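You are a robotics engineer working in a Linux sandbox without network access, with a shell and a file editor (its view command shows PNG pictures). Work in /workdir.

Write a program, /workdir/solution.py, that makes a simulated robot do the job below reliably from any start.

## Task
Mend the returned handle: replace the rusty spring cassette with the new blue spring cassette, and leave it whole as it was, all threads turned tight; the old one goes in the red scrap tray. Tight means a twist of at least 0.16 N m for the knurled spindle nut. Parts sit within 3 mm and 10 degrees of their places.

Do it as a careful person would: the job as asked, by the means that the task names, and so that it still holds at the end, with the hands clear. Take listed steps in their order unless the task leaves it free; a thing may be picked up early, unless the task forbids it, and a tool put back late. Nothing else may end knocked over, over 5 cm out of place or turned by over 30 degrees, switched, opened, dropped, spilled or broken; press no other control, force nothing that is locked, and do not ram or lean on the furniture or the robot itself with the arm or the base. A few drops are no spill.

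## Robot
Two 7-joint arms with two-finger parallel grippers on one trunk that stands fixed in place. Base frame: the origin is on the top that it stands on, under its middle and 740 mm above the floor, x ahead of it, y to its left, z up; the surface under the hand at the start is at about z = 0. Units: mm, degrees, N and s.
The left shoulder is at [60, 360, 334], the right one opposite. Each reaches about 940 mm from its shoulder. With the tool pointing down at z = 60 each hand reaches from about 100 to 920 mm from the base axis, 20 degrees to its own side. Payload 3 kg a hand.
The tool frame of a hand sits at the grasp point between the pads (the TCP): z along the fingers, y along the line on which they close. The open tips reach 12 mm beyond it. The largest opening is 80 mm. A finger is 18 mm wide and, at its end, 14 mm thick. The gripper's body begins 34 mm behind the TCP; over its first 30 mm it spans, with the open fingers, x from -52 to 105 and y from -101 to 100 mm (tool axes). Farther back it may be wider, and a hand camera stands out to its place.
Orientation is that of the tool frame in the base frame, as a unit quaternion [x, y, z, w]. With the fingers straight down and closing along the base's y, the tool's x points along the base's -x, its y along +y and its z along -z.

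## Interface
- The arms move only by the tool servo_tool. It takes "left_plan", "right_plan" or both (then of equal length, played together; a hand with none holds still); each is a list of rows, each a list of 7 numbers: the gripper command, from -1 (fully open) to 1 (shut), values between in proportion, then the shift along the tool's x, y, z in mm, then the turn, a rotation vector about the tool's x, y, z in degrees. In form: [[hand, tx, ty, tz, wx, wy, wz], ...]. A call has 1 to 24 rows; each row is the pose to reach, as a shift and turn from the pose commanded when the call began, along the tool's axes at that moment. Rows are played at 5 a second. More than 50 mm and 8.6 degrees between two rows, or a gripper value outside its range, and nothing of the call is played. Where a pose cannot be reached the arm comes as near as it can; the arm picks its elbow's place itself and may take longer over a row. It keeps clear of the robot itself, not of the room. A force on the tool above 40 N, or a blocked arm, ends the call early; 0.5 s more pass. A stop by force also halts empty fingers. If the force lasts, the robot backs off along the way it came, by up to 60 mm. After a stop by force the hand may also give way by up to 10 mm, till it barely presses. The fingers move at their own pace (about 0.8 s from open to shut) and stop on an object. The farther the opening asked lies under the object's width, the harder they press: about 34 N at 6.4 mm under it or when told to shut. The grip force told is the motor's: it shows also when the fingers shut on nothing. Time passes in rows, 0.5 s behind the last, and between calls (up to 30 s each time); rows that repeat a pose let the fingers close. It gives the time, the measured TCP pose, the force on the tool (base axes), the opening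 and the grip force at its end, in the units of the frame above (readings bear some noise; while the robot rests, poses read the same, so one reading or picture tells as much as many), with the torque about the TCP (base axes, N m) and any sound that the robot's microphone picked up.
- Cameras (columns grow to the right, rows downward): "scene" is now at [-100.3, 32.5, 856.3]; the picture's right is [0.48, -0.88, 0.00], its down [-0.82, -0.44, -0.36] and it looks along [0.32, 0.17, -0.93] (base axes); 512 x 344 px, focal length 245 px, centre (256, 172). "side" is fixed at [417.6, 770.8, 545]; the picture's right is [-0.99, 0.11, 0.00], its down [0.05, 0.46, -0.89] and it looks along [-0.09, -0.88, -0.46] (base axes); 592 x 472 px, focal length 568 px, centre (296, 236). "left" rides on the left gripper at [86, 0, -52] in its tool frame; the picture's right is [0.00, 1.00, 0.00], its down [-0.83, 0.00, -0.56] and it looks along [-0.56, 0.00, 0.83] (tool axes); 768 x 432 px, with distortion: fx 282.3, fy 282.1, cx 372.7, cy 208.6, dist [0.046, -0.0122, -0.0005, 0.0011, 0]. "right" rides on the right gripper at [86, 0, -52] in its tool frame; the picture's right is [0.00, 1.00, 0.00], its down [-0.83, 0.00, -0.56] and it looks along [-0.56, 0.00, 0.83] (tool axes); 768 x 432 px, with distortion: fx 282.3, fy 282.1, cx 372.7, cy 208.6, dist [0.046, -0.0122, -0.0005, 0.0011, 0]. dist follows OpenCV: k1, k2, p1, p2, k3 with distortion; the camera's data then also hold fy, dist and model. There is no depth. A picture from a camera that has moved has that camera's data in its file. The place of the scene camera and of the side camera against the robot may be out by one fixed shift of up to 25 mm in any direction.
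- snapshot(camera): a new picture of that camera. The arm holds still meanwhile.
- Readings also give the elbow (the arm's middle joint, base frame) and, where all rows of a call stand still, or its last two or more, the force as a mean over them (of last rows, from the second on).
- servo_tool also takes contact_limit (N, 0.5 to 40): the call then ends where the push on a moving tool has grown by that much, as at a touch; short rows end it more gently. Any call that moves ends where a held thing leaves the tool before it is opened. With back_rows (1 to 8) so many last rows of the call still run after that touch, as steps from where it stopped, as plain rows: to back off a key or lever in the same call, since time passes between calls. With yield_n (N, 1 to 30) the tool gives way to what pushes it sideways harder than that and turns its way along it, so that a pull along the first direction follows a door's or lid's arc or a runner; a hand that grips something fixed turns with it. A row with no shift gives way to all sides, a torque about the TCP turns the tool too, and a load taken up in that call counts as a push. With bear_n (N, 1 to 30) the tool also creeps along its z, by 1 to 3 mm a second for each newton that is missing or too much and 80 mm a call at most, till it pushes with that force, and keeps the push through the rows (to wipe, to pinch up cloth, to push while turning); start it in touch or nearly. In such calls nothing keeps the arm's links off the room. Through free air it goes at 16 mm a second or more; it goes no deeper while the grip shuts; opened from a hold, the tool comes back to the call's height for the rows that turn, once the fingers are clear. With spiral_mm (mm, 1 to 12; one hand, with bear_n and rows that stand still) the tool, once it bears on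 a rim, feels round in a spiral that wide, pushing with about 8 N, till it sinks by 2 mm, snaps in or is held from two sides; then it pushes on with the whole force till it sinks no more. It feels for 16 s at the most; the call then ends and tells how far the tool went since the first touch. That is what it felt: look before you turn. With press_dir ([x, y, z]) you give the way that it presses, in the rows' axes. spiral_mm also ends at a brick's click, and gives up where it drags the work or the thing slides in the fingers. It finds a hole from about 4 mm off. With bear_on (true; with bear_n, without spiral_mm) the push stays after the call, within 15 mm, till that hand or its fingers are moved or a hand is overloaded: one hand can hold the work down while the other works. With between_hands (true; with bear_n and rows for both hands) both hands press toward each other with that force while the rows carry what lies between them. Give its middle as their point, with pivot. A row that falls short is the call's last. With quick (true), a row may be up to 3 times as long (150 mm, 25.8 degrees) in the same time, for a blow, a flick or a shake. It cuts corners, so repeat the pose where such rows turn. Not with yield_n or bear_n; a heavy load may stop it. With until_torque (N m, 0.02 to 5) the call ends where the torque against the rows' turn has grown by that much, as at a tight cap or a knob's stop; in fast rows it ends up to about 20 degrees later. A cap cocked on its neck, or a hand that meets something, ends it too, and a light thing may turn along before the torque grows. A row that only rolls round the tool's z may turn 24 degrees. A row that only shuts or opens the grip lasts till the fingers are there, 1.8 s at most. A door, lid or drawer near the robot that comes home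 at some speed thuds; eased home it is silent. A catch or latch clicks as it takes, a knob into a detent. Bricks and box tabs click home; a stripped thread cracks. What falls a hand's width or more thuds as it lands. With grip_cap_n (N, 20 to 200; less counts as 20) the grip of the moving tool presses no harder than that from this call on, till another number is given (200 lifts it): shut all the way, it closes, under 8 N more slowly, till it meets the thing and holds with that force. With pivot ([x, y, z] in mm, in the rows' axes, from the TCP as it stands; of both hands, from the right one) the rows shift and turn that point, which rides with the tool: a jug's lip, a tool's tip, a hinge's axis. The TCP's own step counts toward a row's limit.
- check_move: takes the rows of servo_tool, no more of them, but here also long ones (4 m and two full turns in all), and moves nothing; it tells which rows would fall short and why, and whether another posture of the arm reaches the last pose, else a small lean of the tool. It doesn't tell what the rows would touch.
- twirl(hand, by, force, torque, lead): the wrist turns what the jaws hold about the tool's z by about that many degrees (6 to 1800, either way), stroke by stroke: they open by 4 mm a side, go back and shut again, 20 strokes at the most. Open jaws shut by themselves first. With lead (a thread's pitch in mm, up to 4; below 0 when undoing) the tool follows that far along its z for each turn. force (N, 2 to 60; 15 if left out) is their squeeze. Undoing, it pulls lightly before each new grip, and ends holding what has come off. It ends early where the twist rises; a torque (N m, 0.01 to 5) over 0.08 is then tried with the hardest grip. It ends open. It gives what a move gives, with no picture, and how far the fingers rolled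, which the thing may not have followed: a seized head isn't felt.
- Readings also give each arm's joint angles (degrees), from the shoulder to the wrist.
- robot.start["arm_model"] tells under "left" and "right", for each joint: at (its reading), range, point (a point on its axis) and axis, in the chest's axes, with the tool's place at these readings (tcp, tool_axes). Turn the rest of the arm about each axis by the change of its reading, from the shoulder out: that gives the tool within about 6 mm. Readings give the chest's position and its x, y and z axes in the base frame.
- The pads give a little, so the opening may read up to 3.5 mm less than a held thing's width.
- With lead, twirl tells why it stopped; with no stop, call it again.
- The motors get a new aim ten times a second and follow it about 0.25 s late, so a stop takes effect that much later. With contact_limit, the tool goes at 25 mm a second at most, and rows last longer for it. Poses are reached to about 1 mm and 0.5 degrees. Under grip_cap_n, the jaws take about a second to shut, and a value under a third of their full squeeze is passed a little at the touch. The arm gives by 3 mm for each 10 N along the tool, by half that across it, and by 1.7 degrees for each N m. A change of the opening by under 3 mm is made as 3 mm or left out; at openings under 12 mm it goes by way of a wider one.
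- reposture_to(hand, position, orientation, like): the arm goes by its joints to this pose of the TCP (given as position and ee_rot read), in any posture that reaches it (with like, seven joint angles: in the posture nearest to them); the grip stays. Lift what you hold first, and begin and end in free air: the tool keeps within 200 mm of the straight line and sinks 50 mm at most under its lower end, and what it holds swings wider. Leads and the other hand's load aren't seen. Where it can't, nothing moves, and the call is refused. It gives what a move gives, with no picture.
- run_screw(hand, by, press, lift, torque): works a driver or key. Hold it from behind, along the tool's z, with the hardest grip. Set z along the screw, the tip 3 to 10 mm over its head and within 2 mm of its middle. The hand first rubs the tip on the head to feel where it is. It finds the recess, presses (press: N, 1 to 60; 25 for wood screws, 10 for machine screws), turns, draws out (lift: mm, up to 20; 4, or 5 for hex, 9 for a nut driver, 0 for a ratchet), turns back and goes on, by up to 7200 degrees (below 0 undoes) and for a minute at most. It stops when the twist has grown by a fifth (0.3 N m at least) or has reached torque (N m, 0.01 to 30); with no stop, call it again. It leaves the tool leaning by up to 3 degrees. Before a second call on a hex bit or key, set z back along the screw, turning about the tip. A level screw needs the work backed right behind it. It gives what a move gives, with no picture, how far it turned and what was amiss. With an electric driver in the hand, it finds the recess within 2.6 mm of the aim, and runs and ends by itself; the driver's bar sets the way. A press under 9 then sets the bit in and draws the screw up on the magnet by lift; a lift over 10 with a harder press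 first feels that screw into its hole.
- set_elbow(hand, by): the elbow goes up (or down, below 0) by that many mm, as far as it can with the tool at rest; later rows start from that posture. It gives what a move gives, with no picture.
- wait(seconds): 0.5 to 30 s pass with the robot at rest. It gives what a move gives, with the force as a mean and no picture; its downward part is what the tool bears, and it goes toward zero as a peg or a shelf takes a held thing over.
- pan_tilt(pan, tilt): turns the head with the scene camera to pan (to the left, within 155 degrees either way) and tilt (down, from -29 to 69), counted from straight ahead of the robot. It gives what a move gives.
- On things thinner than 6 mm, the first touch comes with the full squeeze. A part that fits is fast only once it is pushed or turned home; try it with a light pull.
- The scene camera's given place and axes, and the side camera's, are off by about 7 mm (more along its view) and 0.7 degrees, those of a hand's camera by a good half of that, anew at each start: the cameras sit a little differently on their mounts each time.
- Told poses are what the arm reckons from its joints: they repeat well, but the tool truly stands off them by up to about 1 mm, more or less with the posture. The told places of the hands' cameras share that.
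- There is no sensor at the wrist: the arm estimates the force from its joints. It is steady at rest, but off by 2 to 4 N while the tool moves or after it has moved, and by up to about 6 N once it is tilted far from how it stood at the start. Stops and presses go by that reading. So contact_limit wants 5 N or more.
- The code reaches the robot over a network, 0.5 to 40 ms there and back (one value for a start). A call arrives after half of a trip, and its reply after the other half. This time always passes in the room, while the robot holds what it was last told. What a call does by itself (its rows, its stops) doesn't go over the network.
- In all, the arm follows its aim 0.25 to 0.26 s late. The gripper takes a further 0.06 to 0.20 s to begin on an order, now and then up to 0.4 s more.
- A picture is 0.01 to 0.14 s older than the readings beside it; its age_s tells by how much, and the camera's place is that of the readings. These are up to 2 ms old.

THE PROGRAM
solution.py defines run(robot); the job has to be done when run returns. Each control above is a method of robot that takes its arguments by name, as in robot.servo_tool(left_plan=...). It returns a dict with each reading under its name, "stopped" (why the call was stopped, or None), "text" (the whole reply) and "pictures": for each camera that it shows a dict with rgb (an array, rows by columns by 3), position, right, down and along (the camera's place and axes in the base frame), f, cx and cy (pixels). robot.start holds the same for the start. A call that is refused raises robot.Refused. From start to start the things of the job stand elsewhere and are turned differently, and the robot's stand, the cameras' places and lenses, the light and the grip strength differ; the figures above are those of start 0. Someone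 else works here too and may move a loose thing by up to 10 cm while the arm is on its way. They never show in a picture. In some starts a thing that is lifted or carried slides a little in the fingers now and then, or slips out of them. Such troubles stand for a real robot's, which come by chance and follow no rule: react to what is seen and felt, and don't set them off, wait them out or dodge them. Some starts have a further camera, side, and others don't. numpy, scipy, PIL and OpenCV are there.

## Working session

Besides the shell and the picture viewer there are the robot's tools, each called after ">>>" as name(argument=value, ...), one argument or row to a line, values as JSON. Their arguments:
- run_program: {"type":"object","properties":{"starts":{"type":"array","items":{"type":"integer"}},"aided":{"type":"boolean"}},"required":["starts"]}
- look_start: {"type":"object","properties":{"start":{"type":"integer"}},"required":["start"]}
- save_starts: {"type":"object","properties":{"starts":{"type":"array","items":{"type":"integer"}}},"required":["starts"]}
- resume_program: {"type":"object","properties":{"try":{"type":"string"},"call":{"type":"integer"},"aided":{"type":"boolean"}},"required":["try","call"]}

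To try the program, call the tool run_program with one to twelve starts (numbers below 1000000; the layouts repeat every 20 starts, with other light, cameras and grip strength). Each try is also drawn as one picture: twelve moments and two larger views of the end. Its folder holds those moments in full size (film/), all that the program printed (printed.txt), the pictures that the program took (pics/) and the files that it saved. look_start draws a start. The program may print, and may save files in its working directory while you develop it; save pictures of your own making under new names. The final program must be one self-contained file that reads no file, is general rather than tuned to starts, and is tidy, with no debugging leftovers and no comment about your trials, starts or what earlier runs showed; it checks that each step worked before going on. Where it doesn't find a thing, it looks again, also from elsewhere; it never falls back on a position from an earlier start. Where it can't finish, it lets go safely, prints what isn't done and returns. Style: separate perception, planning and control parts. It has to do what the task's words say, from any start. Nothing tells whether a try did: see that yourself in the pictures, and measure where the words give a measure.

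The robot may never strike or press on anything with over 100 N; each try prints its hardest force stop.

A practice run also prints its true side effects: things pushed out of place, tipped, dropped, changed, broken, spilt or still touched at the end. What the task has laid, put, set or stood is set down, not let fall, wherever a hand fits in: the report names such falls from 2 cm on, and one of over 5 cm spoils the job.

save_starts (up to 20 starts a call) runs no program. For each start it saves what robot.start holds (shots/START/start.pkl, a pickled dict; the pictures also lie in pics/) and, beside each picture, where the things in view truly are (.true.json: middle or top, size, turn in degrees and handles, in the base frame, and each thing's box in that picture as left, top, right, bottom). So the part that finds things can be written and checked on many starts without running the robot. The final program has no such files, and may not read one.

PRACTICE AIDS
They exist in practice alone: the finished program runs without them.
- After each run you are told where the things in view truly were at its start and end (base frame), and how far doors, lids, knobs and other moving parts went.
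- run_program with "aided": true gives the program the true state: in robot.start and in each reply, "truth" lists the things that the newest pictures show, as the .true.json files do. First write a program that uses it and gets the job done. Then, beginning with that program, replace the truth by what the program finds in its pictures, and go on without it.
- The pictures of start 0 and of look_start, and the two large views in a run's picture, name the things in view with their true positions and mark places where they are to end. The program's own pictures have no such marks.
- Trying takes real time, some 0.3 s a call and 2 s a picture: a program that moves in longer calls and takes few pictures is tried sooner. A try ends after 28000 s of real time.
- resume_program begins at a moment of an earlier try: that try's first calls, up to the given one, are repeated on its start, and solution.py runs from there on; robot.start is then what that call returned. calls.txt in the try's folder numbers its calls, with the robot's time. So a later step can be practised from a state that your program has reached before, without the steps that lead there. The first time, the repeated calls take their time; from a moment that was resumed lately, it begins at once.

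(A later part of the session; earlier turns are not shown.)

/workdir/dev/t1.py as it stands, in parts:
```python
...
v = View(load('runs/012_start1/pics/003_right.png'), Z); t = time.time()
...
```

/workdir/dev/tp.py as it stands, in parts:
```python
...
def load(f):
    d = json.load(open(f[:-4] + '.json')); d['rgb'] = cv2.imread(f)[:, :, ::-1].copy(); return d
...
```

```bash
cd /workdir && cat dev/base.py && cat dev/tp.py && cat dev/t4.py && cat dev/e11.py && cat dev/e10.py
```

```text
import numpy as np, cv2
np.set_printoptions(suppress=True, linewidth=200)
from scipy.spatial.transform import Rotation as Rot

def down(yaw=0.0, pitch=0.0):
    """Tool pointing down, turned by yaw about base z; pitch>0 leans the fingers toward the tool's -x."""
    return Rot.from_euler('z', yaw, degrees=True) * Rot.from_quat([0, 1, 0, 0]) * Rot.from_euler('y', -pitch, degrees=True)

def gv(opening):
    return float(np.clip(1 - opening / 40.0, -1, 1))

class Arm:
    def __init__(s, robot, side):
        s.r, s.side = robot, side
        s.take(robot.start); s.sync(); s.g = gv(s.opening) if s.opening > 78 else 1.0
    def take(s, rep):
        s.rep = rep
        s.p = np.array(rep[s.side + '_position'], float)
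        s.R = Rot.from_quat(rep[s.side + '_ee_rot'])
        s.f = np.array(rep[s.side + '_wrist_force'], float)
        s.t = np.array(rep[s.side + '_torque'], float)
        s.opening = rep[s.side + '_opening']
        s.q = rep[s.side + '_joint angles']
        return rep
    def sync(s):
        s.cp, s.cR = s.p.copy(), s.R
    def show(s, tag=''):
        e = (s.R * Rot.from_quat([0, 1, 0, 0]).inv()).as_euler('ZYX', degrees=True)
        print(tag, s.rep['time_s'], s.p, e.round(1), 'f', s.f, 'tz', s.t[2], 'op', s.opening, s.rep[s.side + '_finger_force'], 'q', np.round(s.q).astype(int), 'STOP' if s.rep['stopped'] else '')
    def move(s, p=None, R=None, g=None, step=40.0, turn=8.0, hold=0, **kw):
        p = s.cp.copy() if p is None else np.array(p, float)
        R = s.cR if R is None else R
        if g is not None: s.g = g
        while True:
            d = s.cR.inv().apply(p - s.cp); w = (s.cR.inv() * R).as_rotvec(degrees=True)
            n = max(1, int(np.ceil(max(np.linalg.norm(d) / step, np.linalg.norm(w) / turn))))
            m = min(n, 24 - hold)
            rows = [[s.g, *(d * k / n), *(w * k / n)] for k in range(1, m + 1)]
            rows += [rows[-1]] * hold
            rows = [[float(v) for v in r] for r in rows]
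            rep = s.take(s.r.servo_tool(**{s.side + '_plan': rows}, **kw))
            if rep['stopped'] or 'bear_n' in kw:
                s.sync(); return rep
            s.cp = s.cp + s.cR.apply(d * m / n); s.cR = s.cR * Rot.from_rotvec(w * m / n, degrees=True)
            x = extra(rep)
            if x: print('   NOTE', x)
            if np.linalg.norm(s.cp - s.p) > 12: raise RuntimeError('short')
            if m == n: return rep
    def snap(s):
        return s.r.snapshot(camera=s.side)['pictures'][s.side]

def thing(rep, name):
    for t in rep.get('truth', []):
        if t['name'] == name: return t

def extra(rep):
    skip = ('time_s', 'left_', 'right_', 'chest', 'head pan', 'right joints', 'left joints')
    return ' | '.join(l for l in rep['text'].split('\n') if not l.startswith(skip))

def brief(rep, names=('stop cam', 'knurled spindle nut', 'dust cup', 'rusty spring cassette', 'blue spring cassette')):
    for t in rep.get('truth', []):
        if t['name'] in names: print('     ', t['name'], t['centre'], t['yaw'], t['tilt'])
import sys, json, glob, time
exec(open('/workdir/src/a_head.py').read() + open('/workdir/src/b_perception.py').read() + open('/workdir/src/c_planning.py').read())
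np.set_printoptions(suppress=True, linewidth=200, precision=2)
def load(f):
    d = json.load(open(f[:-4] + '.json')); d['rgb'] = cv2.imread(f)[:, :, ::-1].copy(); return d
def xyz(p): return None if p is None else np.r_[p[:3, 3], heading(p)].round(2)
def overlay(view, outline, pose, k=4, half=70):
    pts = view.project(view.seen_edges(outline, pose)[0]); c = pts.mean(0).astype(int)
    im = np.clip(255 * (view.rgb / 1.3) ** .7, 0, 255).astype(np.uint8)
    im = cv2.copyMakeBorder(im, 400, 400, 400, 400, 0); c = np.clip(c, -200, 900)
    im = cv2.resize(im[c[1] + 400 - half:c[1] + 400 + half, c[0] + 400 - half:c[0] + 400 + half], None, fx=k, fy=k, interpolation=cv2.INTER_CUBIC)
    for p in pts: cv2.circle(im, tuple(((p - c + half + .5) * k - .5).round().astype(int).tolist()), 1, (0, 255, 0), -1)
    return im
def sheet(ims, cols, out='v/a.png'):
    h = max(i.shape[0] for i in ims); w = max(i.shape[1] for i in ims)
    W = np.zeros((h * ((len(ims) + cols - 1) // cols), w * cols, 3), np.uint8)
    for n, i in enumerate(ims): W[n // cols * h:n // cols * h + i.shape[0], n % cols * w:n % cols * w + i.shape[1]] = i
    cv2.imwrite('/workdir/' + out, W[:, :, ::-1])

import pickle
def chains_of(start):
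    chest = shift(*start['chest position']); chest[:3, :3] = np.array(start['chest axes']).T
    return {s: Chain(start['arm_model'][s], chest) for s in ('left', 'right')}
exec(open('/workdir/dev/tp.py').read())
def truth(k):
    T={}
    for f in glob.glob('shots/%d/pics/*.true.json'%k):
        for t in json.load(open(f))['things']: T[t['name']]=t
    return T
def room_of(k):
    st = pickle.load(open('shots/%d/start.pkl'%k,'rb')); room=Room(chains_of(st)); T=truth(k)
    c=T['dust cup']['centre']; room.handle=frame((c[0],c[1],0)); room.tray=frame((*(T['red scrap tray'].get('top') or T['red scrap tray']['centre'])[:2],0))
    L=T['handle leaflet']; room.leaflet=frame((*L['centre'][:2],0),L['yaw']+90)@shift(-96.5,0,0)
    B=T['blue spring cassette']; room.parts[NEW]=frame((*B['centre'][:2],0),B['yaw'])@shift(-2.5,0,0)
    for p in (OLD,CAM,NUT,CUP): room.parts[p]=raised(room.handle,p.seat)@turn(0,0,p.lug_way)
    return st,room
def desc(T): return '(%.0f,%.0f,%.0f y%.0f l%.0f)'%(*T[:3,3],wrap(heading(T)+180),tilt(T))
if __name__=='__main__':
  for k in map(int,sys.argv[1:]):
    st,room=room_of(k); P=Planner(room); t=time.time(); fit=P.fitter(); print('==',k,fit,xyz(room.handle),'leaf',xyz(room.leaflet), 'new',xyz(room.parts[NEW]))
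    for part,goal in [(CUP,lambda:P.bench(CUP)),(NUT,lambda:P.plate(NUT,60)),(CAM,lambda:P.plate(CAM,-62)),(OLD,P.tray),(NEW,lambda:P.spindle(NEW)),(CAM,lambda:P.spindle(CAM)),(NUT,lambda:P.spindle(NUT)),(CUP,lambda:P.spindle(CUP))]:
        g=goal()
        for n in range(3):
            t=time.time(); leg=P.next_leg(part,g,fit)
            if leg is None: print('   NONE',part.name); break
            src=leg.tool(room.parts[part]); c,q=P.stances(leg.side,src[None],leg.opening,part)
            c2,place,q2=P.best_place(leg.side,part,leg.grip,leg.goal,q[0]); room.parts.pop(part)
            way=P.route(leg.side,q[0],q2,part.opening); room.parts[part]=place
            if part in (NEW,OLD,CUP) or leg.cost>1 or way is None: print('   %-5s %-5s %.1f'%(part.name[:5],leg.side,leg.cost),desc(src),round(leg.aside),'->',desc(place@leg.grip),q[0].round(),q2.round(),'hops',way and len(way),'%.1fs'%(time.time()-t))
            if leg.goal is g: break
def yaw(A): return (A.R * Rot.from_quat([0, 1, 0, 0]).inv()).as_euler('ZYX', degrees=True)[0]
def run(robot):
    A = Arm(robot, 'right'); A.show(); A.g = 1
    def call(rows, **kw):
        r = A.take(robot.servo_tool(right_plan=[[float(v) for v in q] for q in rows], **kw)); A.sync(); return r
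    def nut(): return thing(robot.snapshot(camera='right'), 'knurled spindle nut')['yaw']
    o = gv(34)
    for cap, g, step in [(200, o, 5)]*3 + [(20, 1, 5)]*3 + [(28, 1, 5)]*3 + [(200, 1, 5)]*4 + [(200, 1, 1)]*2 + [(200, 1, 15)]*3:
        call([[g,0,0,0,0,0,0]]*6, grip_cap_n=cap)
        n = 8 if step < 10 else 3
        call([[g,0,0,0,0,0,step*k] for k in range(1, n+1)] + [[g,0,0,0,0,0,step*n]]*3); a = A.t[2]; F = A.rep['right_finger_force']; y0 = yaw(A)
        call([[g,0,0,0,0,0,0]]*4); a2 = A.t[2]
        call([[o,0,0,0,0,0,0]]*6); b = A.t[2]
        print(cap, step, F, a, a2, b, 'twist', round(a - b, 2), round(yaw(A) - y0, 2), nut(), extra(A.rep))
        call([[o,0,0,0,0,0,-step*n*k/3] for k in (1,2,3)])
def run(robot):
    A = Arm(robot, 'right'); L = Arm(robot, 'left')
    K = {s: Chain(robot.start['arm_model'][s], np.array(robot.start['chest position'])) for s in ('left', 'right')}
    def rp(A, p, R, seed):
        q, e = K[A.side].ik(np.array(p, float), R.as_matrix(), seed)
        t0 = A.rep['time_s']
        try:
            r = A.take(robot.reposture_to(hand=A.side, position=list(map(float, p)), orientation=R.as_quat().tolist(), like=q[0].tolist())); A.sync()
            print('like', q[0].round(), e.round(1), extra(r)); A.show(); print('    fk err', (K[A.side].fk(A.q)[0][0] - A.p).round(1))
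        except robot.Refused as ex: print('refused', q[0].round(), e, ex)
    rp(L, [300, 660, 400], down(50), [-50, -25, 0, 140, 0, 60, 0])
    rp(A, [330, -60, 340], down(0, -34), A.q); A.snap(); robot.snapshot(camera='scene')
    rp(A, [250, -60, 340], down(180, 0), A.q); A.snap()
    A.move([250, -60, 200]); A.show(); A.snap()
    A.move([230, -160, 200], down(140)); A.show(); A.snap()
    A.move([230, -160, 340]); A.show()
    rp(A, [100, -130, 340], down(90, 0), [90, -30, 0, 160, 0, 50, 0]); robot.snapshot(camera='side')
    for tgt in ([37, -111, 15], [23, -157, 15], [184, -262, 15]):
        d = A.cR.inv().apply(np.array(tgt) - A.cp)
        r = robot.check_move(right_plan=[[-1, *map(float, d), 0, 0, 0]]); print({k: v for k, v in r.items() if k != 'truth'})
    rp(A, [100, -130, 200], down(90, 0), [120, -10, -40, 160, 0, 50, 0])
    rp(A, [100, -130, 150], down(90, 0), A.q)
    rp(A, [100, -130, 140], down(90, 0), A.q)
    rp(A, [100, -130, 140], down(90, 0), [60, -10, 20, 160, 0, 50, 0])
    rp(A, [100, -130, 100], down(90, 0), A.q);  robot.snapshot(camera='side')
```

View /workdir/start0/pics/000_scene.png

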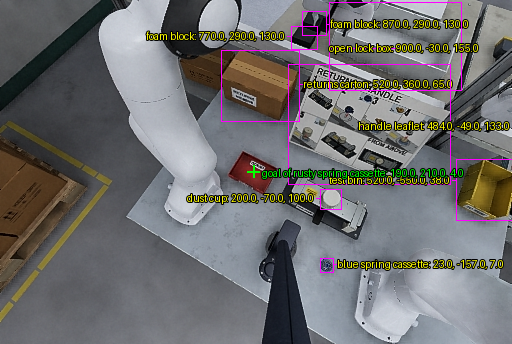

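View /workdir/start0/pics/000_side.png

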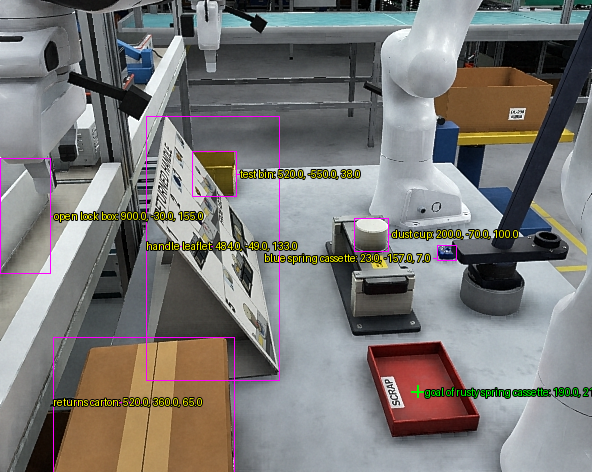

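```bash
cd /workdir && for f in e3 e4 e5 e6 e7 e8 e9; do echo "#### $f"; cat dev/$f.py; done | cut -c1-260
```

```text
#### e3
def run(robot):
    A = Arm(robot, 'right')
    A.show()
    for i in range(4):
        r = A.take(robot.twirl(hand='right', by=-720, force=20, lead=-1.0)); A.show('twirl'); print(extra(r)); brief(robot.snapshot(camera='right'), ['knurled spindle nut'])
        if A.opening < 28: break
    A.sync(); A.g = 1
    A.move(A.cp + [0, 0, 25], step=5); A.show(); brief(robot.snapshot(camera='right'))
#### e4
def run(robot):
    A = Arm(robot, 'right')
    x, y = 300, -20
    A.move([x, y, 150], down(179)); A.move([x, y, 150], down(90)); A.show(); A.snap()
    A.move([x, y + 58, 150]); A.move([x, y + 58, 100]); A.move([x, y + 58, 88], step=3, contact_limit=6); A.show('nut down')
    A.move(g=gv(45)); A.move([x, y + 58, 130]); A.move([x, y, 130]); A.show(); brief(robot.snapshot(camera='right'))
    A.move([x, y, 106.5], step=10); A.show(); A.snap()
    A.move(g=1, grip_cap_n=25); A.show('cam grip'); A.snap()
    for z in (108, 111, 115, 120, 130):
        A.move([x, y, z], hold=1); A.show('lift')
    A.move([x, y, 145]); brief(robot.snapshot(camera='right'))
    A.move([x, y - 58, 145]); A.move([x, y - 58, 100]); A.move([x, y - 58, 88], step=3, contact_limit=6); A.show('cam down')
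    A.move(g=gv(55)); A.move([x, y - 58, 130]); A.move([x, y, 130]); A.show(); brief(robot.snapshot(camera='right'))
    A.move([x, y, 95], step=10); A.show(); A.snap()
    A.move(g=1, grip_cap_n=25); A.show('cas grip'); A.snap()
    for z in (97, 100, 105, 115, 130):
        A.move([x, y, z], hold=1); A.show('lift')
    A.move([x, y, 145]); brief(robot.snapshot(camera='right'))
    L = Arm(robot, 'left')
    L.move([450, 330, 340], down(0)); L.show()
    A.move([300, 100, 200], down(90)); A.show(); robot.snapshot(camera='side'); robot.snapshot(camera='scene')
    A.move([300, -250, 200], down(90)); A.show(); robot.snapshot(camera='side')
    A.move([300, -250, 200], down(0)); A.show(); robot.snapshot(camera='side')
    A.move([x, y, 145], down(90)); A.show()
#### e5
def run(robot):
    A = Arm(robot, 'right'); A.show()
    x, y = 300, -20
    for dx, dy, dyaw in [(0,0,0),(0.6,0,0),(1.2,0,0),(2,0,0),(3,0,0),(0,1,0),(0,2,0),(0,-1,0),(0,-2,0),(0,0,4),(0,0,8),(0,0,12),(0,0,0)]:
        A.move([x+dx, y+dy, 132], down(90+dyaw), hold=1)
        A.move([x+dx, y+dy, 92], step=2, contact_limit=8)
        print((dx,dy,dyaw), A.p, A.f, A.t, A.opening, A.rep['stopped'] is not None)
        A.move([A.cp[0], A.cp[1], 135], step=8)
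    brief(robot.snapshot(camera='right'))
#### e6
def run(robot):
    A = Arm(robot, 'right'); A.show(); A.g = 1
    x, y = 300, -20
    def call(rows, **kw):
        r = A.take(robot.servo_tool(right_plan=[[float(v) for v in q] for q in rows], **kw)); A.sync(); A.show('  >'); print('     ', extra(r))
    for dx, dy, dyaw in [(3,0,0),(0,-2,0),(0,0,5),(1.5,1.5,-3)]:
        A.move([x+dx, y+dy, 132], down(90+dyaw), hold=1)
        A.move([x+dx, y+dy, 92], step=2, contact_limit=8)
        print((dx,dy,dyaw), A.p, A.f, A.t, A.opening, A.rep['stopped'] is not None)
        call([[1,0,0,0,0,0,0]]*2, bear_n=8, spiral_mm=3)
        if A.p[2] > 97:
            call([[1,0,0,0,0,0,a] for a in (1,2,3,4,5,6,5,4,3,2,1,0,-1,-2,-3,-4,-5,-6,-5,-4,-3,-2,-1,0)], bear_n=6, yield_n=3)
        brief(robot.snapshot(camera='right'), ['rusty spring cassette'])
        A.move([A.cp[0], A.cp[1], 135], step=8)
    A.move([x, y, 132], down(90), hold=1)
    A.move([x, y, 92], step=2, contact_limit=8); A.show('cas in')
    A.move(g=gv(55)); A.move([x, y, 130]); A.move([x, y-58, 130]); A.move([x, y-58, 93.5], step=10); A.move(g=1); A.show('cam')
    A.move([x, y-58, 135]); A.move([x, y, 135], hold=1); A.move([x, y, 100], step=2, contact_limit=8); A.show('cam in')
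    A.move(g=gv(45)); A.move([x, y, 130]); A.move([x, y+58, 130]); A.move([x, y+58, 93.5], step=10); A.move(g=1); A.show('nut')
    A.move([x, y+58, 135]); A.move([x, y, 135], hold=1); A.move([x, y, 110], step=1, contact_limit=6); A.show('nut on')
    brief(robot.snapshot(camera='right'))
    for i in range(6):
        r = A.take(robot.twirl(hand='right', by=720, force=15, lead=1.0, torque=0.24)); A.show('twirl'); print(extra(r)); brief(robot.snapshot(camera='right'), ['knurled spindle nut'])
        if r['stopped']: break
#### e7
def yaw(A): return (A.R * Rot.from_quat([0, 1, 0, 0]).inv()).as_euler('ZYX', degrees=True)[0]
def run(robot):
    A = Arm(robot, 'right'); A.show(); A.g = 1
    def call(rows, **kw):
        r = A.take(robot.servo_tool(right_plan=[[float(v) for v in q] for q in rows], **kw)); A.sync(); return r
    call([[1,0,0,0,0,0,0]]*4, grip_cap_n=200); A.show('grip')
    tot = 0
    for d in [-0.5]*2 + [0.5]*8 + [2]*14 + [5]*10:
        r = call([[1,0,0,0,0,0,d]]*3); tot += d
        t = thing(robot.snapshot(camera='right'), 'knurled spindle nut') if abs(d) > 1 else None
        print(tot, round(yaw(A), 2), A.t[2], A.q[6], t and t['yaw'], extra(r))
#### e8
def yaw(A): return (A.R * Rot.from_quat([0, 1, 0, 0]).inv()).as_euler('ZYX', degrees=True)[0]
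def run(robot):
    A = Arm(robot, 'right'); A.show(); A.g = 1
    for tq in (0.16, 0.2, 0.24, 0.24, 0.3, 0.3, 0.4, 0.5, 0.7, 1.0, 0.24, 0.3):
        r = A.take(robot.twirl(hand='right', by=60, force=15, lead=1.0, torque=tq))
        t = thing(robot.snapshot(camera='right'), 'knurled spindle nut')
        print(tq, r['time_s'], round(yaw(A), 1), A.p, t['yaw'], extra(r), [k for k in r if not k.startswith(('left', 'right', 'chest'))] if tq == 0.16 else '')
#### e9
def yaw(A): return (A.R * Rot.from_quat([0, 1, 0, 0]).inv()).as_euler('ZYX', degrees=True)[0]
def run(robot):
    A = Arm(robot, 'right'); A.show(); A.g = 1
    def call(rows, **kw):
        r = A.take(robot.servo_tool(right_plan=[[float(v) for v in q] for q in rows], **kw)); A.sync(); return r
    def nut(): return thing(robot.snapshot(camera='right'), 'knurled spindle nut')['yaw']
    def series(tag, g, d, n=20, rows=1):
        T = []; Y = []; y0 = yaw(A)
        for i in range(n):
            call([[g,0,0,0,0,0,d]]*rows); T.append(A.t[2]); Y.append(yaw(A) - (y0 - d*(i+1)))
        print(tag, 'F', A.rep['right_finger_force'], 'tz', np.round([np.mean(T), np.std(T)], 3), 'lag', np.round([np.mean(Y), np.std(Y)], 2), 'nut', nut(), np.round(T[:14], 2))
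    o = gv(39)
    series('air +', o, 3); series('air -', o, -3); series('air +', o, 3, rows=3); series('air -', o, -3, rows=3)
    for cap in (20, 30, 200):
        call([[1,0,0,0,0,0,0]]*6, grip_cap_n=cap)
        series('grip %d' % cap, 1, 3)
        call([[o,0,0,0,0,0,0]]*3); call([[o,0,0,0,0,0,-20*k] for k in (1,2,3)])
    call([[1,0,0,0,0,0,0]]*6)
    call([[1,0,0,0,0,0,20*k] for k in (1,2,3,4)]); print('fast', nut(), A.t[2], extra(A.rep))
    for i in range(12):
        call([[1,0,0,0,0,0,-6]]); print('undo', round(yaw(A), 1), A.t[2], nut())
    for i in range(20):
        call([[1,0,0,0,0,0,5]]); print('do', round(yaw(A), 1), A.t[2], nut())
```

```bash
cd /workdir && ls runs/013_start1 runs/010_start1 && cat runs/013_start1/printed.txt | cut -c1-250 | tail -40; cat dev/t1.py; python3 -c "
import pickle
s=pickle.load(open('shots/0/start.pkl','rb'))
print(s.keys()); print(s['text']); print(s['arm_model']['right']); print({k:(v.keys()) for k,v in s['pictures'].items()})"; cat shots/0/pics/*scene.true.json | head -80
```

```text
runs/010_start1:
calls.txt
film
film.png
pics
printed.txt
solution.py

runs/013_start1:
calls.txt
film
film.png
pics
printed.txt
solution.py
 487.9 [300.3 -19.6 114.7] [105.3  -0.4   0.8] f [ 1.7  1.1 -0.7] tz -0.09 op 38.8 0.2 q [ 22   5  32 153  -4  24 -48] 
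200 5 0.2 -0.17 -0.17 -0.17 twist 0.0 0.0 -177.0 
200 5 0.1 0.04 0.03 0.03 twist 0.01 0.0 -177.0 
200 5 0.0 0.0 0.0 0.0 twist 0.0 0.0 -177.0 
20 5 19.6 0.2 0.11 0.09 twist 0.11 0.0 -178.0 
20 5 20.3 0.14 0.11 0.12 twist 0.02 0.0 -178.0 
20 5 21.3 0.15 0.17 0.08 twist 0.07 -0.0 -179.0 
28 5 24.9 0.05 0.1 -0.04 twist 0.09 -0.1 -180.0 
28 5 25.4 0.08 -0.01 -0.06 twist 0.14 0.0 -180.0 
28 5 25.1 0.2 0.18 0.04 twist 0.16 -0.51 180.0 
200 5 39.4 0.15 0.07 -0.04 twist 0.19 -0.06 171.0 
200 5 40.1 0.09 0.14 -0.03 twist 0.12 -0.41 171.0 
200 5 40.0 -0.01 0.11 -0.08 twist 0.07 -0.16 171.0 
200 5 39.6 0.08 0.17 0.01 twist 0.07 -0.06 171.0 
200 1 40.1 0.15 0.12 0.06 twist 0.09 0.0 170.0 
200 1 40.0 0.26 0.26 0.19 twist 0.07 -0.09 170.0 
200 15 39.8 -0.02 -0.1 -0.27 twist 0.25 -0.77 170.0 
200 15 39.8 0.16 0.0 -0.17 twist 0.33 -0.67 170.0 
200 15 40.5 0.03 0.03 -0.07 twist 0.1 -0.57 169.0 
exec(open('/workdir/dev/tp.py').read())
Z = np.zeros(6)
v = View(load('runs/012_start1/pics/003_right.png'), Z); t = time.time()
h = find_handle(v); print('handle', xyz(h), time.time() - t)
print('tray', xyz(find_tray(v)), time.time() - t)
print('leaf', xyz(find_leaflet([v, View(load('runs/002_start1/pics/003_right.png'), Z)], h)), time.time() - t)
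p, s = find_part(v, NEW, h, 420); print('new', xyz(p), s, time.time() - t)
fs = ['runs/002_start1/pics/014_right.png', 'runs/002_start1/pics/012_right.png', 'runs/004_start1/pics/030_right.png', 'runs/004_start1/pics/021_right.png', 'runs/004_start1/pics/039_right.png', 'runs/006_start1/pics/053_right.png']
fix, h, s = calibrate([View(load(f), Z) for f in fs], h); print(fix, xyz(h), s, time.time() - t)
ims = []
for f, part, near in [('002_start1/pics/022', NEW, (358, -275, 0)), ('002_start1/pics/020', NEW, (358, -275, 0)), ('002_start1/pics/018', NEW, (358, -275, 0)), ('002_start1/pics/014', CUP, (300, -20, 80)),
    ('004_start1/pics/019', NUT, (300, -20, 102)), ('004_start1/pics/027', NUT, (300, -20, 102)), ('006_start1/pics/064', NUT, (300, 38, 80)), ('006_start1/pics/064', CAM, (300, -20, 93)),
    ('006_start1/pics/075', OLD, (300, -20, 80)), ('006_start1/pics/087', CAM, (300, -78, 80)), ('006_start1/pics/075', CAM, (300, -20, 131.3)), ('006_start1/pics/094', OLD, (300, -20, 129.6))]:
    v = View(load('runs/%s_right.png' % f), fix); t = time.time()
    p, s = find_part(v, part, frame(near), 15); print(f, part.name, xyz(p), round(s, 2), round(time.time() - t, 2)); ims.append(overlay(v, part.outline, p, 2.5, 80))
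sheet(ims, 4)
dict_keys(['stopped', 'text', 'time_s', 'left_position', 'left_ee_rot', 'left_wrist_force', 'left_torque', 'left_opening', 'left_finger_force', 'left_joint angles', 'left_elbow', 'right_position', 'right_ee_rot', 'right_wrist_force', 'right_torque', 'right_opening', 'right_finger_force', 'right_joint angles', 'right_elbow', 'chest position', 'chest axes', 'head pan, tilt', 'pictures', 'arm_model'])
time_s: 0.0
left_position: [619.2, 167.6, 331.4]
left_ee_rot: [0.0, 1.0, 0.0, 0.0]
left_wrist_force: [0.2, -0.1, -0.1]
left_torque: [0.0, 0.03, 0.0]
left_opening: 80.0
left_finger_force: 0.1
left_joint angles: [14.5, 7.5, 4.7, 109.1, -0.7, 63.4, 19.4]
left_elbow: [177.1, 323.2, 637.1]
right_position: [464.5, -358.3, 343.4]
right_ee_rot: [0.0, 1.0, -0.001, -0.001]
right_wrist_force: [0.1, -0.1, -0.1]
right_torque: [-0.02, 0.01, 0.02]
right_opening: 80.0
right_finger_force: 0.1
right_joint angles: [-0.3, -25.5, 0.5, 143.0, 0.1, 62.6, 0.2]
right_elbow: [-2.0, -358.9, 655.2]
chest position: [-0.1, -0.0, 334.1]
chest axes: [[1.0, 0.0, 0.0], [0.0, 1.0, 0.0], [0.0, 0.0, 1.0]]
head pan, tilt: [28.5, 68.8]
{'at': [-0.28, -25.51, 0.5, 143.04, 0.13, 62.58, 0.15], 'range': [[-164.0, 164.0], [-99.0, 99.0], [-164.0, 164.0], [6.0, 174.0], [-164.0, 164.0], [-33.0, 179.0], [-209.0, 119.0]], 'point': [[60.0, -360.0, 0.0], [60.0, -360.0, 0.0], [-76.1, -359.3, 285.2], [-1.7, -359.0, 320.8], [377.0, -358.2, 216.5], [377.0, -358.2, 216.5], [464.8, -358.2, 109.3]], 'axis': [[0.0, 0.0, 1.0], [0.0049, 1.0, 0.0], [-0.4307, 0.0021, 0.9025], [-0.003, 1.0, -0.0038], [0.8868, 0.0009, -0.4621], [-0.0019, 1.0, -0.0017], [-0.0018, -0.0017, -1.0]], 'slides': [False, False, False, False, False, False, False], 'tcp': [464.6, -358.4, 9.3], 'tool_axes': [[-1.0, 0.0007, 0.0018], [0.0007, 1.0, -0.0017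], [-0.0018, -0.0017, -1.0]]}
{'scene': dict_keys(['position', 'right', 'down', 'along', 'f', 'cx', 'cy', 'age_s', 'rgb']), 'right': dict_keys(['position', 'right', 'down', 'along', 'f', 'cx', 'cy', 'fy', 'dist', 'model', 'age_s', 'rgb']), 'left': dict_keys(['position', 'right', 'down', 'along', 'f', 'cx', 'cy', 'fy', 'dist', 'model', 'age_s', 'rgb']), 'side': dict_keys(['position', 'right', 'down', 'along', 'f', 'cx', 'cy', 'age_s', 'rgb'])}
{"time_s": 0.0, "things": [{"name": "blue spring cassette", "centre": [23.0, -157.0, 7.0], "size": [43.0, 38.0, 13.0], "yaw": 40.0, "tilt": 0, "foot_top_z": [0.0, 13.0], "box": [320, 258, 333, 272]}, {"name": "dust cup", "centre": [200.0, -70.0, 100.0], "size": [56.0, 56.0, 40.0], "yaw": -90.0, "tilt": 0, "foot_top_z": [80.0, 120.0], "box": [320, 189, 341, 209]}, {"name": "red scrap tray", "top": [190.0, 210.0, 4.0], "size": [142.0, 102.0], "yaw": -90.0}, {"name": "foam block", "centre": [770.0, 290.0, 130.0], "corners": [[736.0, 329.0, 131.0], [736.0, 251.0, 130.0], [804.0, 251.0, 131.0], [804.0, 329.0, 131.0]], "top_z": 150.0, "box": [291, 26, 317, 49]}, {"name": "returns carton", "centre": [520.0, 360.0, 65.0], "size": [260.0, 160.0, 130.0], "yaw": -88.0, "tilt": 0, "foot_top_z": [0.0, 130.0], "box": [221, 50, 299, 121]}, {"name": "foam block", "centre": [870.0, 290.0, 130.0], "corners": [[833.0, 326.0, 131.0], [839.0, 248.0, 130.0], [907.0, 254.0, 131.0], [901.0, 332.0, 131.0]], "top_z": 150.0, "box": [302, 11, 326, 35]}, {"name": "handle leaflet", "centre": [484.0, -49.0, 133.0], "size": [420.0, 193.0, 265.0], "yaw": -87.0, "tilt": 0, "foot_top_z": [0.0, 265.0], "box": [288, 64, 450, 184]}, {"name": "test bin", "centre": [520.0, -550.0, 38.0], "size": [110.0, 170.0, 75.0], "yaw": -93.0, "tilt": 0, "foot_top_z": [0.0, 75.0], "box":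 [456, 159, 512, 220]}, {"name": "open lock box", "centre": [900.0, -30.0, 155.0], "size": [420.0, 240.0, 90.0], "yaw": 90.0, "tilt": 0, "foot_top_z": [110.0, 200.0], "box": [329, 2, 461, 90]}, {"name": "foam block", "centre": [970.0, 290.0, 130.0], "corners": [[930.0, 323.0, 131.0], [943.0, 246.0, 130.0], [1010.0, 257.0, 131.0], [997.0, 334.0, 131.0]], "top_z": 150.0}]}
```

```bash
cd /workdir && for r in 003 004 005 008 010; do echo "## $r"; grep -v "^ *$" runs/${r}_start1/printed.txt | cut -c1-420 | tail -24; done
```

```text
## 003
 t 2.3 p [299.4 -20.7 339.6] ypr [0. 0. 0.] f [ 0.4 -0.7 -0.8] tq [ 0.01 -0.24  0.1 ] open 80.2 0.0 q [20.9, -27.5, 31.2, 141.3, 15.5, 63.5, 42.1] stop None
 t 3.8 p [299.7 -20.1 150.7] ypr [0.  0.1 0. ] f [ 1.9 -0.2  0.9] tq [-0.03  0.08  0.09] open 80.2 0.0 q [15.4, -3.1, 40.1, 153.3, 4.2, 29.2, 51.7] stop None
 t 4.9 p [299.5 -20.7 108.1] ypr [0.1 0.  0. ] f [1.  0.6 0.4] tq [-0.11  0.12 -0.04] open 80.2 0.1 q [15.1, 6.4, 37.6, 153.3, -10.5, 21.9, 62.2] stop None
grip t 6.6 p [299.5 -19.6 108. ] ypr [ 0.1 -0.1  0.1] f [ 1.5  4.3 -0.2] tq [-0.1   0.03 -0.12] open 55.9 24.0 q [15.2, 6.5, 37.6, 153.3, -10.6, 21.8, 62.3] stop None
lift t 7.8 p [299.5 -19.6 108. ] ypr [ 0.1 -0.   0.1] f [ 0.   6.4 -6.1] tq [-0.05  0.04 -0.16] open 55.9 24.0 q [15.2, 6.5, 37.6, 153.2, -10.5, 21.8, 62.2] stop None
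lift t 8.9 p [299.5 -19.6 108. ] ypr [ 0.1 -0.   0.1] f [  1.8   8.8 -12.9] tq [-0.05  0.01 -0.15] open 55.9 24.1 q [15.1, 6.5, 37.7, 153.2, -10.4, 21.8, 62.2] stop None
lift t 10.0 p [299.5 -19.7 108. ] ypr [0.1 0.1 0.1] f [  3.9  11.2 -19.4] tq [-0.07  0.01 -0.15] open 55.9 24.1 q [15.1, 6.5, 37.7, 153.2, -10.4, 21.9, 62.1] stop None
lift t 11.1 p [300.  -20.1 118.3] ypr [ 0.1 -0.1  0.1] f [ 2.5  0.2 -1.3] tq [-0.02  0.26 -0.24] open 55.9 23.7 q [14.5, 4.1, 39.0, 153.5, -6.5, 23.4, 59.3] stop None
lift t 12.2 p [299.9 -20.3 125. ] ypr [ 0.1 -0.1  0.1] f [ 2.5  0.9 -1.9] tq [-0.07  0.3  -0.17] open 55.9 23.9 q [14.4, 2.5, 39.7, 153.6, -3.9, 24.4, 57.4] stop None
 t 13.2 p [299.4 -20.3 180.3] ypr [ 0.1 -0.   0.1] f [ 1.1 -0.1 -1. ] tq [ 0.05  0.05 -0.28] open 55.9 24.3 q [16.4, -9.1, 39.8, 152.6, 10.3, 34.8, 47.3] stop None
 t 15.8 p [ 240.3 -185.9  180.4] ypr [ 0.2 -0.   0.1] f [1.1 0.  0.2] tq [0.24 0.12 0.  ] open 55.9 24.6 q [-12.7, -98.5, 77.2, 173.9, 78.3, 99.7, -6.8] stop None
 t 16.6 p [ 241.9 -184.8  168.7] ypr [ 0.2  0.5 -0.5] f [ 0.9 -0.4  1.1] tq [0.03 0.05 0.18] open 55.9 24.8 q [-13.2, -98.6, 80.5, 173.6, 81.0, 100.0, -7.1] stop None
set t 18.0 p [ 242.3 -183.6  156.4] ypr [ 0.2  0.5 -0.5] f [ 2.  -1.1  0.4] tq [0.35 0.27 0.24] open 55.9 25.0 q [-12.7, -98.6, 83.9, 173.8, 84.4, 99.6, -6.7] stop None
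 t 19.1 p [ 242.5 -183.4  157.6] ypr [ 0.2  0.5 -0.5] f [ 1.9 -0.9  0.2] tq [0.24 0.21 0.15] open 80.2 0.0 q [-12.8, -98.6, 83.6, 173.8, 84.1, 99.6, -6.8] stop None
 t 20.4 p [ 242.1 -184.2  312.5] ypr [ 0.2  0.3 -0.3] f [ 2.   2.5 -1.4] tq [-0.29  0.21 -0.05] open 80.2 0.1 q [-14.8, -83.9, 46.4, 162.7, 46.0, 96.2, -2.5] stop None
 t 22.1 p [322.7  36.6 311.1] ypr [ 0.1  0.6 -0.7] f [0.2 0.6 0.5] tq [-0.01 -0.32 -0.06] open 80.2 0.1 q [-33.2, -60.0, 72.2, 128.7, 55.5, 84.7, 15.1] stop None
 t 22.8 p [321.6  36.  271.4] ypr [ 0.2  0.5 -0.3] f [0.6 0.2 0. ] tq [-0.06  0.11 -0.13] open 80.2 0.1 q [-32.2, -57.0, 76.9, 132.2, 56.7, 77.6, 15.5] stop None
[{'name': 'blue spring cassette', 'centre': [358.0, -275.0, 7.0], 'size': [43.0, 38.0, 13.0], 'yaw': -49.0, 'tilt': 0, 'foot_top_z': [0.0, 13.0]}, {'name': 'stop cam', 'centre': [300.0, -16.0, 97.0], 'size': [36.0, 27.0, 9.0], 'yaw': -90.0, 'tilt': 0, 'foot_top_z': [93.0, 102.0]}, {'name': 'knurled spindle nut', 'centre': [300.0, -20.0, 108.0], 'size': [26.0, 26.0, 12.0], 'yaw': -90.0, 'tilt': 0, 'foot_top_z': [102.0
 t 24.2 p [347.2  36.2 256.7] ypr [-0.2 25.4 -0.5] f [ 1.4  0.3 -0.3] tq [-0.19  0.06 -0.27] open 80.2 0.1 q [-55.8, -43.3, 90.6, 118.5, 52.8, 94.1, 13.6] stop None
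 t 25.5 p [322.4  35.8 261.4] ypr [-0.2  0.2 -0.3] f [ 1.2 -0.8 -0.4] tq [ 0.22  0.36 -0.01] open 80.2 0.1 q [-32.3, -56.4, 78.2, 132.9, 57.1, 75.7, 15.8] stop None
 t 26.2 p [322.5  36.  246. ] ypr [-0.2  0.5 -0.5] f [ 0.1 -0.9  0.5] tq [-0.03  0.14  0.05] open 80.2 0.0 q [-33.0, -56.2, 80.4, 133.5, 58.3, 74.1, 15.5] stop None
 t 27.0 p [322.4  36.  255.9] ypr [-0.2  0.5 -0.5] f [ 0.3 -0.2 -2.9] tq [-0.02  0.02 -0.31] open 80.2 0.1 q [-32.5, -56.0, 79.0, 133.1, 57.3, 75.0, 15.8] stop None
 t 29.9 p [322.3  36.3 256.2] ypr [90.3  0.5  0.2] f [ 2.6  0.1 -0.5] tq [-0.03  0.25 -0.08] open 80.2 0.0 q [-27.2, -38.3, 79.0, 134.9, 43.2, 62.3, -65.4] stop None
 t 35.0 p [322.3  35.7 256.1] ypr [-90.3  -0.3  -0.2] f [ 1.7 -0.7 -0.2] tq [-0.03  0.27 -0.02] open 80.2 0.0 q [-32.8, -57.8, 78.8, 133.1, 58.7, 76.2, 105.1] stop None
## 004
      stop cam [300.0, -16.0, 97.0] -90.0 0
      knurled spindle nut [300.0, -20.0, 108.0] -90.0 0
      dust cup [170.0, 70.0, 20.0] -90.0 0
      rusty spring cassette [300.0, -22.0, 87.0] -90.0 0
 t 20.1 p [325.4 -20.7 124.7] ypr [-0.  25.1 -0.1] f [1.2 0.2 0.5] tq [-0.19  0.16 -0.22] open 80.2 0.0 q [9.4, 13.0, 36.4, 138.5, 13.3, 49.4, 36.0] stop None
 t 21.4 p [300.5 -19.9 130.5] ypr [-0.2 -0.2  0.1] f [ 0.9  0.4 -1.8] tq [0.04 0.04 0.12] open 80.2 0.1 q [16.6, 1.3, 37.8, 153.5, -2.3, 25.3, 56.6] stop None
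 t 22.1 p [300.3 -20.4 115.4] ypr [-0.2 -0.1  0. ] f [0.3 1.9 0.4] tq [-0.13 -0.16  0.05] open 80.2 0.0 q [16.7, 4.6, 36.6, 153.4, -7.2, 23.0, 60.0] stop None
 t 25.1 p [300.4 -20.4 124.6] ypr [89.8  0.   0.2] f [ 1.7  1.6 -1.3] tq [-0.05  0.13 -0.16] open 80.2 0.0 q [10.5, 2.8, 43.4, 153.3, -4.4, 24.8, -32.0] stop None
 t 32.8 p [300.4 -19.9 124.5] ypr [-90.2  -0.1   0.1] f [ 1.4  1.3 -0.3] tq [-0.36  0.22  0.13] open 80.2 0.1 q [144.7, 34.6, -82.1, 148.7, 57.1, 41.9, 105.4] stop None
 t 35.7 p [300.4 -20.8 124.9] ypr [0.2 0.1 0.1] f [ 1.6 -0.2 -0.1] tq [0.1  0.28 0.05] open 80.2 0.1 q [139.0, 15.5, -78.7, 151.8, 32.8, 29.1, 31.1] stop None
 t 36.9 p [300.2 -20.6 115.7] ypr [-0.2  0.1 -0. ] f [1.5 0.1 0.1] tq [0.07 0.07 0.07] open 39.9 0.1 q [133.6, 16.4, -72.7, 151.5, 35.2, 28.0, 29.8] stop None
grip nut t 38.0 p [300.1 -19.7 115.9] ypr [-0.1  0.   0.1] f [ 1.2  3.6 -0.2] tq [ 0.02  0.12 -0.03] open 25.1 31.1 q [133.6, 16.4, -72.7, 151.5, 35.2, 28.0, 29.8] stop None
      blue spring cassette [358.0, -275.0, 7.0] -49.0 0
      stop cam [300.0, -16.0, 97.0] -90.0 0
      knurled spindle nut [300.0, -20.0, 108.0] -90.0 0
      dust cup [170.0, 70.0, 20.0] -90.0 0
      rusty spring cassette [300.0, -22.0, 86.0] -90.0 0
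twirl t 62.1 p [300.9 -19.7 116.6] ypr [ 1.8e+02  1.0e-01 -1.0e-01] f [ 1.4  0.1 -1.2] tq [-0.02 -0.01 -0.03] open 39.5 0.0 q [76.9, 3.8, -21.5, 153.3, 3.5, 23.0, -127.8] stop None
fingers rolled: -360.0 | strokes: 3
      blue spring cassette [358.0, -275.0, 7.0] -49.0 0
      stop cam [300.0, -16.0, 98.0] -90.0 0
      knurled spindle nut [300.0, -20.0, 109.0] -105.0 0
      dust cup [170.0, 70.0, 20.0] -90.0 0
      rusty spring cassette [300.0, -22.0, 87.0] -90.0 0
## 005
 t 62.2 p [300.9 -19.6 116.6] ypr [ 1.8e+02  1.0e-01 -1.0e-01] f [ 1.3  0.3 -0.9] tq [-0.03 -0.03 -0.04] open 39.5 0.1 q [76.9, 3.8, -21.5, 153.3, 3.5, 23.0, -127.8] stop None
twirl t 121.7 p [300.3 -19.8 118.1] ypr [-1.8e+02 -1.0e-01 -8.0e-01] f [ 0.8 -0.5  0.1] tq [ 0.05  0.12 -0.01] open 38.8 0.1 q [38.3, 3.3, 16.1, 153.8, -0.9, 22.4, -124.9] stop None
fingers rolled: -720.0 | strokes: 5
      knurled spindle nut [300.0, -20.0, 111.0] -105.0 0
twirl t 181.6 p [299.6 -19.6 119.5] ypr [179.9  -0.6  -0.7] f [1.7 1.1 0.9] tq [-0.2   0.22 -0.09] open 38.8 0.1 q [25.3, 3.4, 28.8, 153.5, -1.8, 23.3, -124.2] stop None
fingers rolled: -720.0 | strokes: 5
      knurled spindle nut [300.0, -20.0, 113.0] -106.0 0
twirl t 213.8 p [300.6 -19.8 125.7] ypr [-120.1    0.3   -0.9] f [ 0.5  0.4 -0.5] tq [-0.02  0.11 -0.05] open 24.7 19.2 q [18.9, 2.4, 35.3, 153.4, -1.2, 24.5, -184.7] stop it has come off its thread and is still held
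fingers rolled: -420.0 | strokes: 3 | stopped: it has come off its thread and is still held
      knurled spindle nut [300.0, -20.0, 119.0] -45.0 1
 t 215.4 p [300.2 -19.8 151. ] ypr [-120.1    0.2   -0.8] f [ 0.3  0.6 -2.6] tq [-0.09  0.11 -0.03] open 24.7 31.1 q [19.5, -3.0, 35.8, 153.3, 5.4, 29.0, -189.4] stop None
      blue spring cassette [358.0, -275.0, 7.0] -49.0 0
      stop cam [300.0, -16.0, 98.0] -90.0 0
      knurled spindle nut [300.0, -20.0, 144.0] -45.0 1
      dust cup [170.0, 70.0, 20.0] -90.0 0
      rusty spring cassette [300.0, -22.0, 87.0] -90.0 0
## 008
      rusty spring cassette [300.0, -22.0, 87.0] -88.0 1
(1.5, 1.5, -3) [301.8 -18.5 115.7] [0.5 0.  1.9] [0.11 0.16 0.13] 36.9 True
  > 297.8 [300.5 -19.7  96.9] [87.7 -0.2 -0.3] f [1.6 1.9 0.3] tz 0.26 op 36.9 24.3 q [ 12  10  39 153 -18  20 -20] STOP
      the right tool went since the first touch: [-1.5, -0.9, -18.8] | stopped in row 2 (right hand): it sank and bears again, or is held from two sides; the commanded pose is now the measured one
      rusty spring cassette [300.0, -22.0, 89.0] -93.0 2
cas in 305.0 [299.8 -19.5  95.4] [89.8 -0.2  0. ] f [0.2 0.8 0.8] tz 0.13 op 36.9 23.5 q [ 12  10  39 153 -18  20 -22] STOP
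cam 310.7 [300.2 -78.8  94.3] [89.9 -0.2  0. ] f [2.8 0.1 1.2] tz 0.01 op 25.8 23.4 q [  6   3  42 161  -7  16 -35] 
cam in 316.7 [300.5 -20.4 107. ] [89.8 -0.2  0. ] f [1.7 0.5 0.1] tz 0.22 op 25.8 23.5 q [  8   8  44 153 -14  22 -25] STOP
nut 322.0 [299.3  38.2  93. ] [89.8 -0.1 -0.1] f [ 1.   0.4 -0.6] tz 0.24 op 24.7 23.7 q [ 16  18  39 143 -26  25 -12] 
nut on 327.8 [300.2 -19.8 121.5] [89.8 -0.2  0. ] f [1.3 1.7 0.6] tz 0.03 op 24.7 23.0 q [  5   4  48 153  -7  24 -30] STOP
      blue spring cassette [358.0, -275.0, 7.0] -49.0 0
      stop cam [300.0, -16.0, 98.0] -90.0 0
      knurled spindle nut [300.0, -20.0, 114.0] 165.0 0
      dust cup [170.0, 70.0, 20.0] -90.0 0
      rusty spring cassette [300.0, -23.0, 87.0] -91.0 0
twirl 377.4 [300.4 -19.5 118.1] [89.4 -0.2  0.5] f [ 1.   1.1 -0.9] tz -0.02 op 38.8 0.1 q [ 18   4  36 153  -5  24 -32] 
fingers rolled: 720.0 | strokes: 6
      knurled spindle nut [300.0, -20.0, 112.0] 165.0 0
twirl 427.8 [300.4 -19.3 115.8] [89.7 -0.4  0.7] f [ 0.8  0.3 -0.2] tz -0.03 op 38.8 0.1 q [ 22   4  32 153  -4  23 -33] 
fingers rolled: 720.0 | strokes: 6
      knurled spindle nut [300.0, -20.0, 110.0] 165.0 0
twirl 487.9 [300.2 -19.4 114.8] [105.3  -0.4   0.8] f [ 1.6  1.2 -0.6] tz -0.09 op 38.8 0.1 q [ 22   5  32 153  -4  24 -48] STOP
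fingers rolled: 674.0 | strokes: 7 | stopped: the twist at the wrist rose to the torque asked for
      knurled spindle nut [300.0, -20.0, 108.0] -177.0 0
## 010
 487.9 [300.3 -19.6 114.7] [105.3  -0.4   0.8] f [ 1.7  1.1 -0.7] tz -0.09 op 38.8 0.2 q [ 22   5  32 153  -4  24 -48] 
0.16 504.1 44.9 [301.  -19.  114.8] -178.0 fingers rolled: 60.0 | strokes: 3 ['stopped', 'text', 'time_s', 'head pan, tilt', 'fingers rolled', 'strokes', 'truth', 'pictures']
0.2 517.5 42.9 [300.7 -19.4 114.8] -178.0 fingers rolled: 31.0 | strokes: 2 | stopped: the twist at the wrist rose to the torque asked for 
0.24 525.1 -17.1 [300.2 -20.1 114.9] -179.0 fingers rolled: 60.0 | strokes: 1 
0.24 539.5 -31.9 [300.2 -19.7 114.8] -179.0 fingers rolled: 60.0 | strokes: 1 
0.3 558.4 10.8 [300.3 -19.9 114.9] -180.0 fingers rolled: 17.0 | strokes: 2 | stopped: the twist at the wrist rose to the torque asked for 
0.3 573.9 12.0 [300.5 -19.8 114.8] -180.0 fingers rolled: 60.0 | strokes: 2 
0.4 589.2 13.2 [299.5 -20.2 114.7] 179.0 fingers rolled: 60.0 | strokes: 2 
0.5 605.0 14.6 [300.  -20.  114.7] 178.0 fingers rolled: 60.0 | strokes: 2 
0.7 611.3 -45.4 [300.5 -19.5 114.7] 178.0 fingers rolled: 60.0 | strokes: 1 
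1.0 624.6 -44.4 [300.7 -20.3 114.5] 178.0 fingers rolled: 60.0 | strokes: 1 
0.24 644.0 11.3 [300.5 -19.8 114.7] 178.0 fingers rolled: 2.0 | strokes: 2 | stopped: the twist at the wrist rose to the torque asked for 
0.3 658.9 11.8 [300.5 -19.8 114.7] 178.0 fingers rolled: 60.0 | strokes: 2 
```

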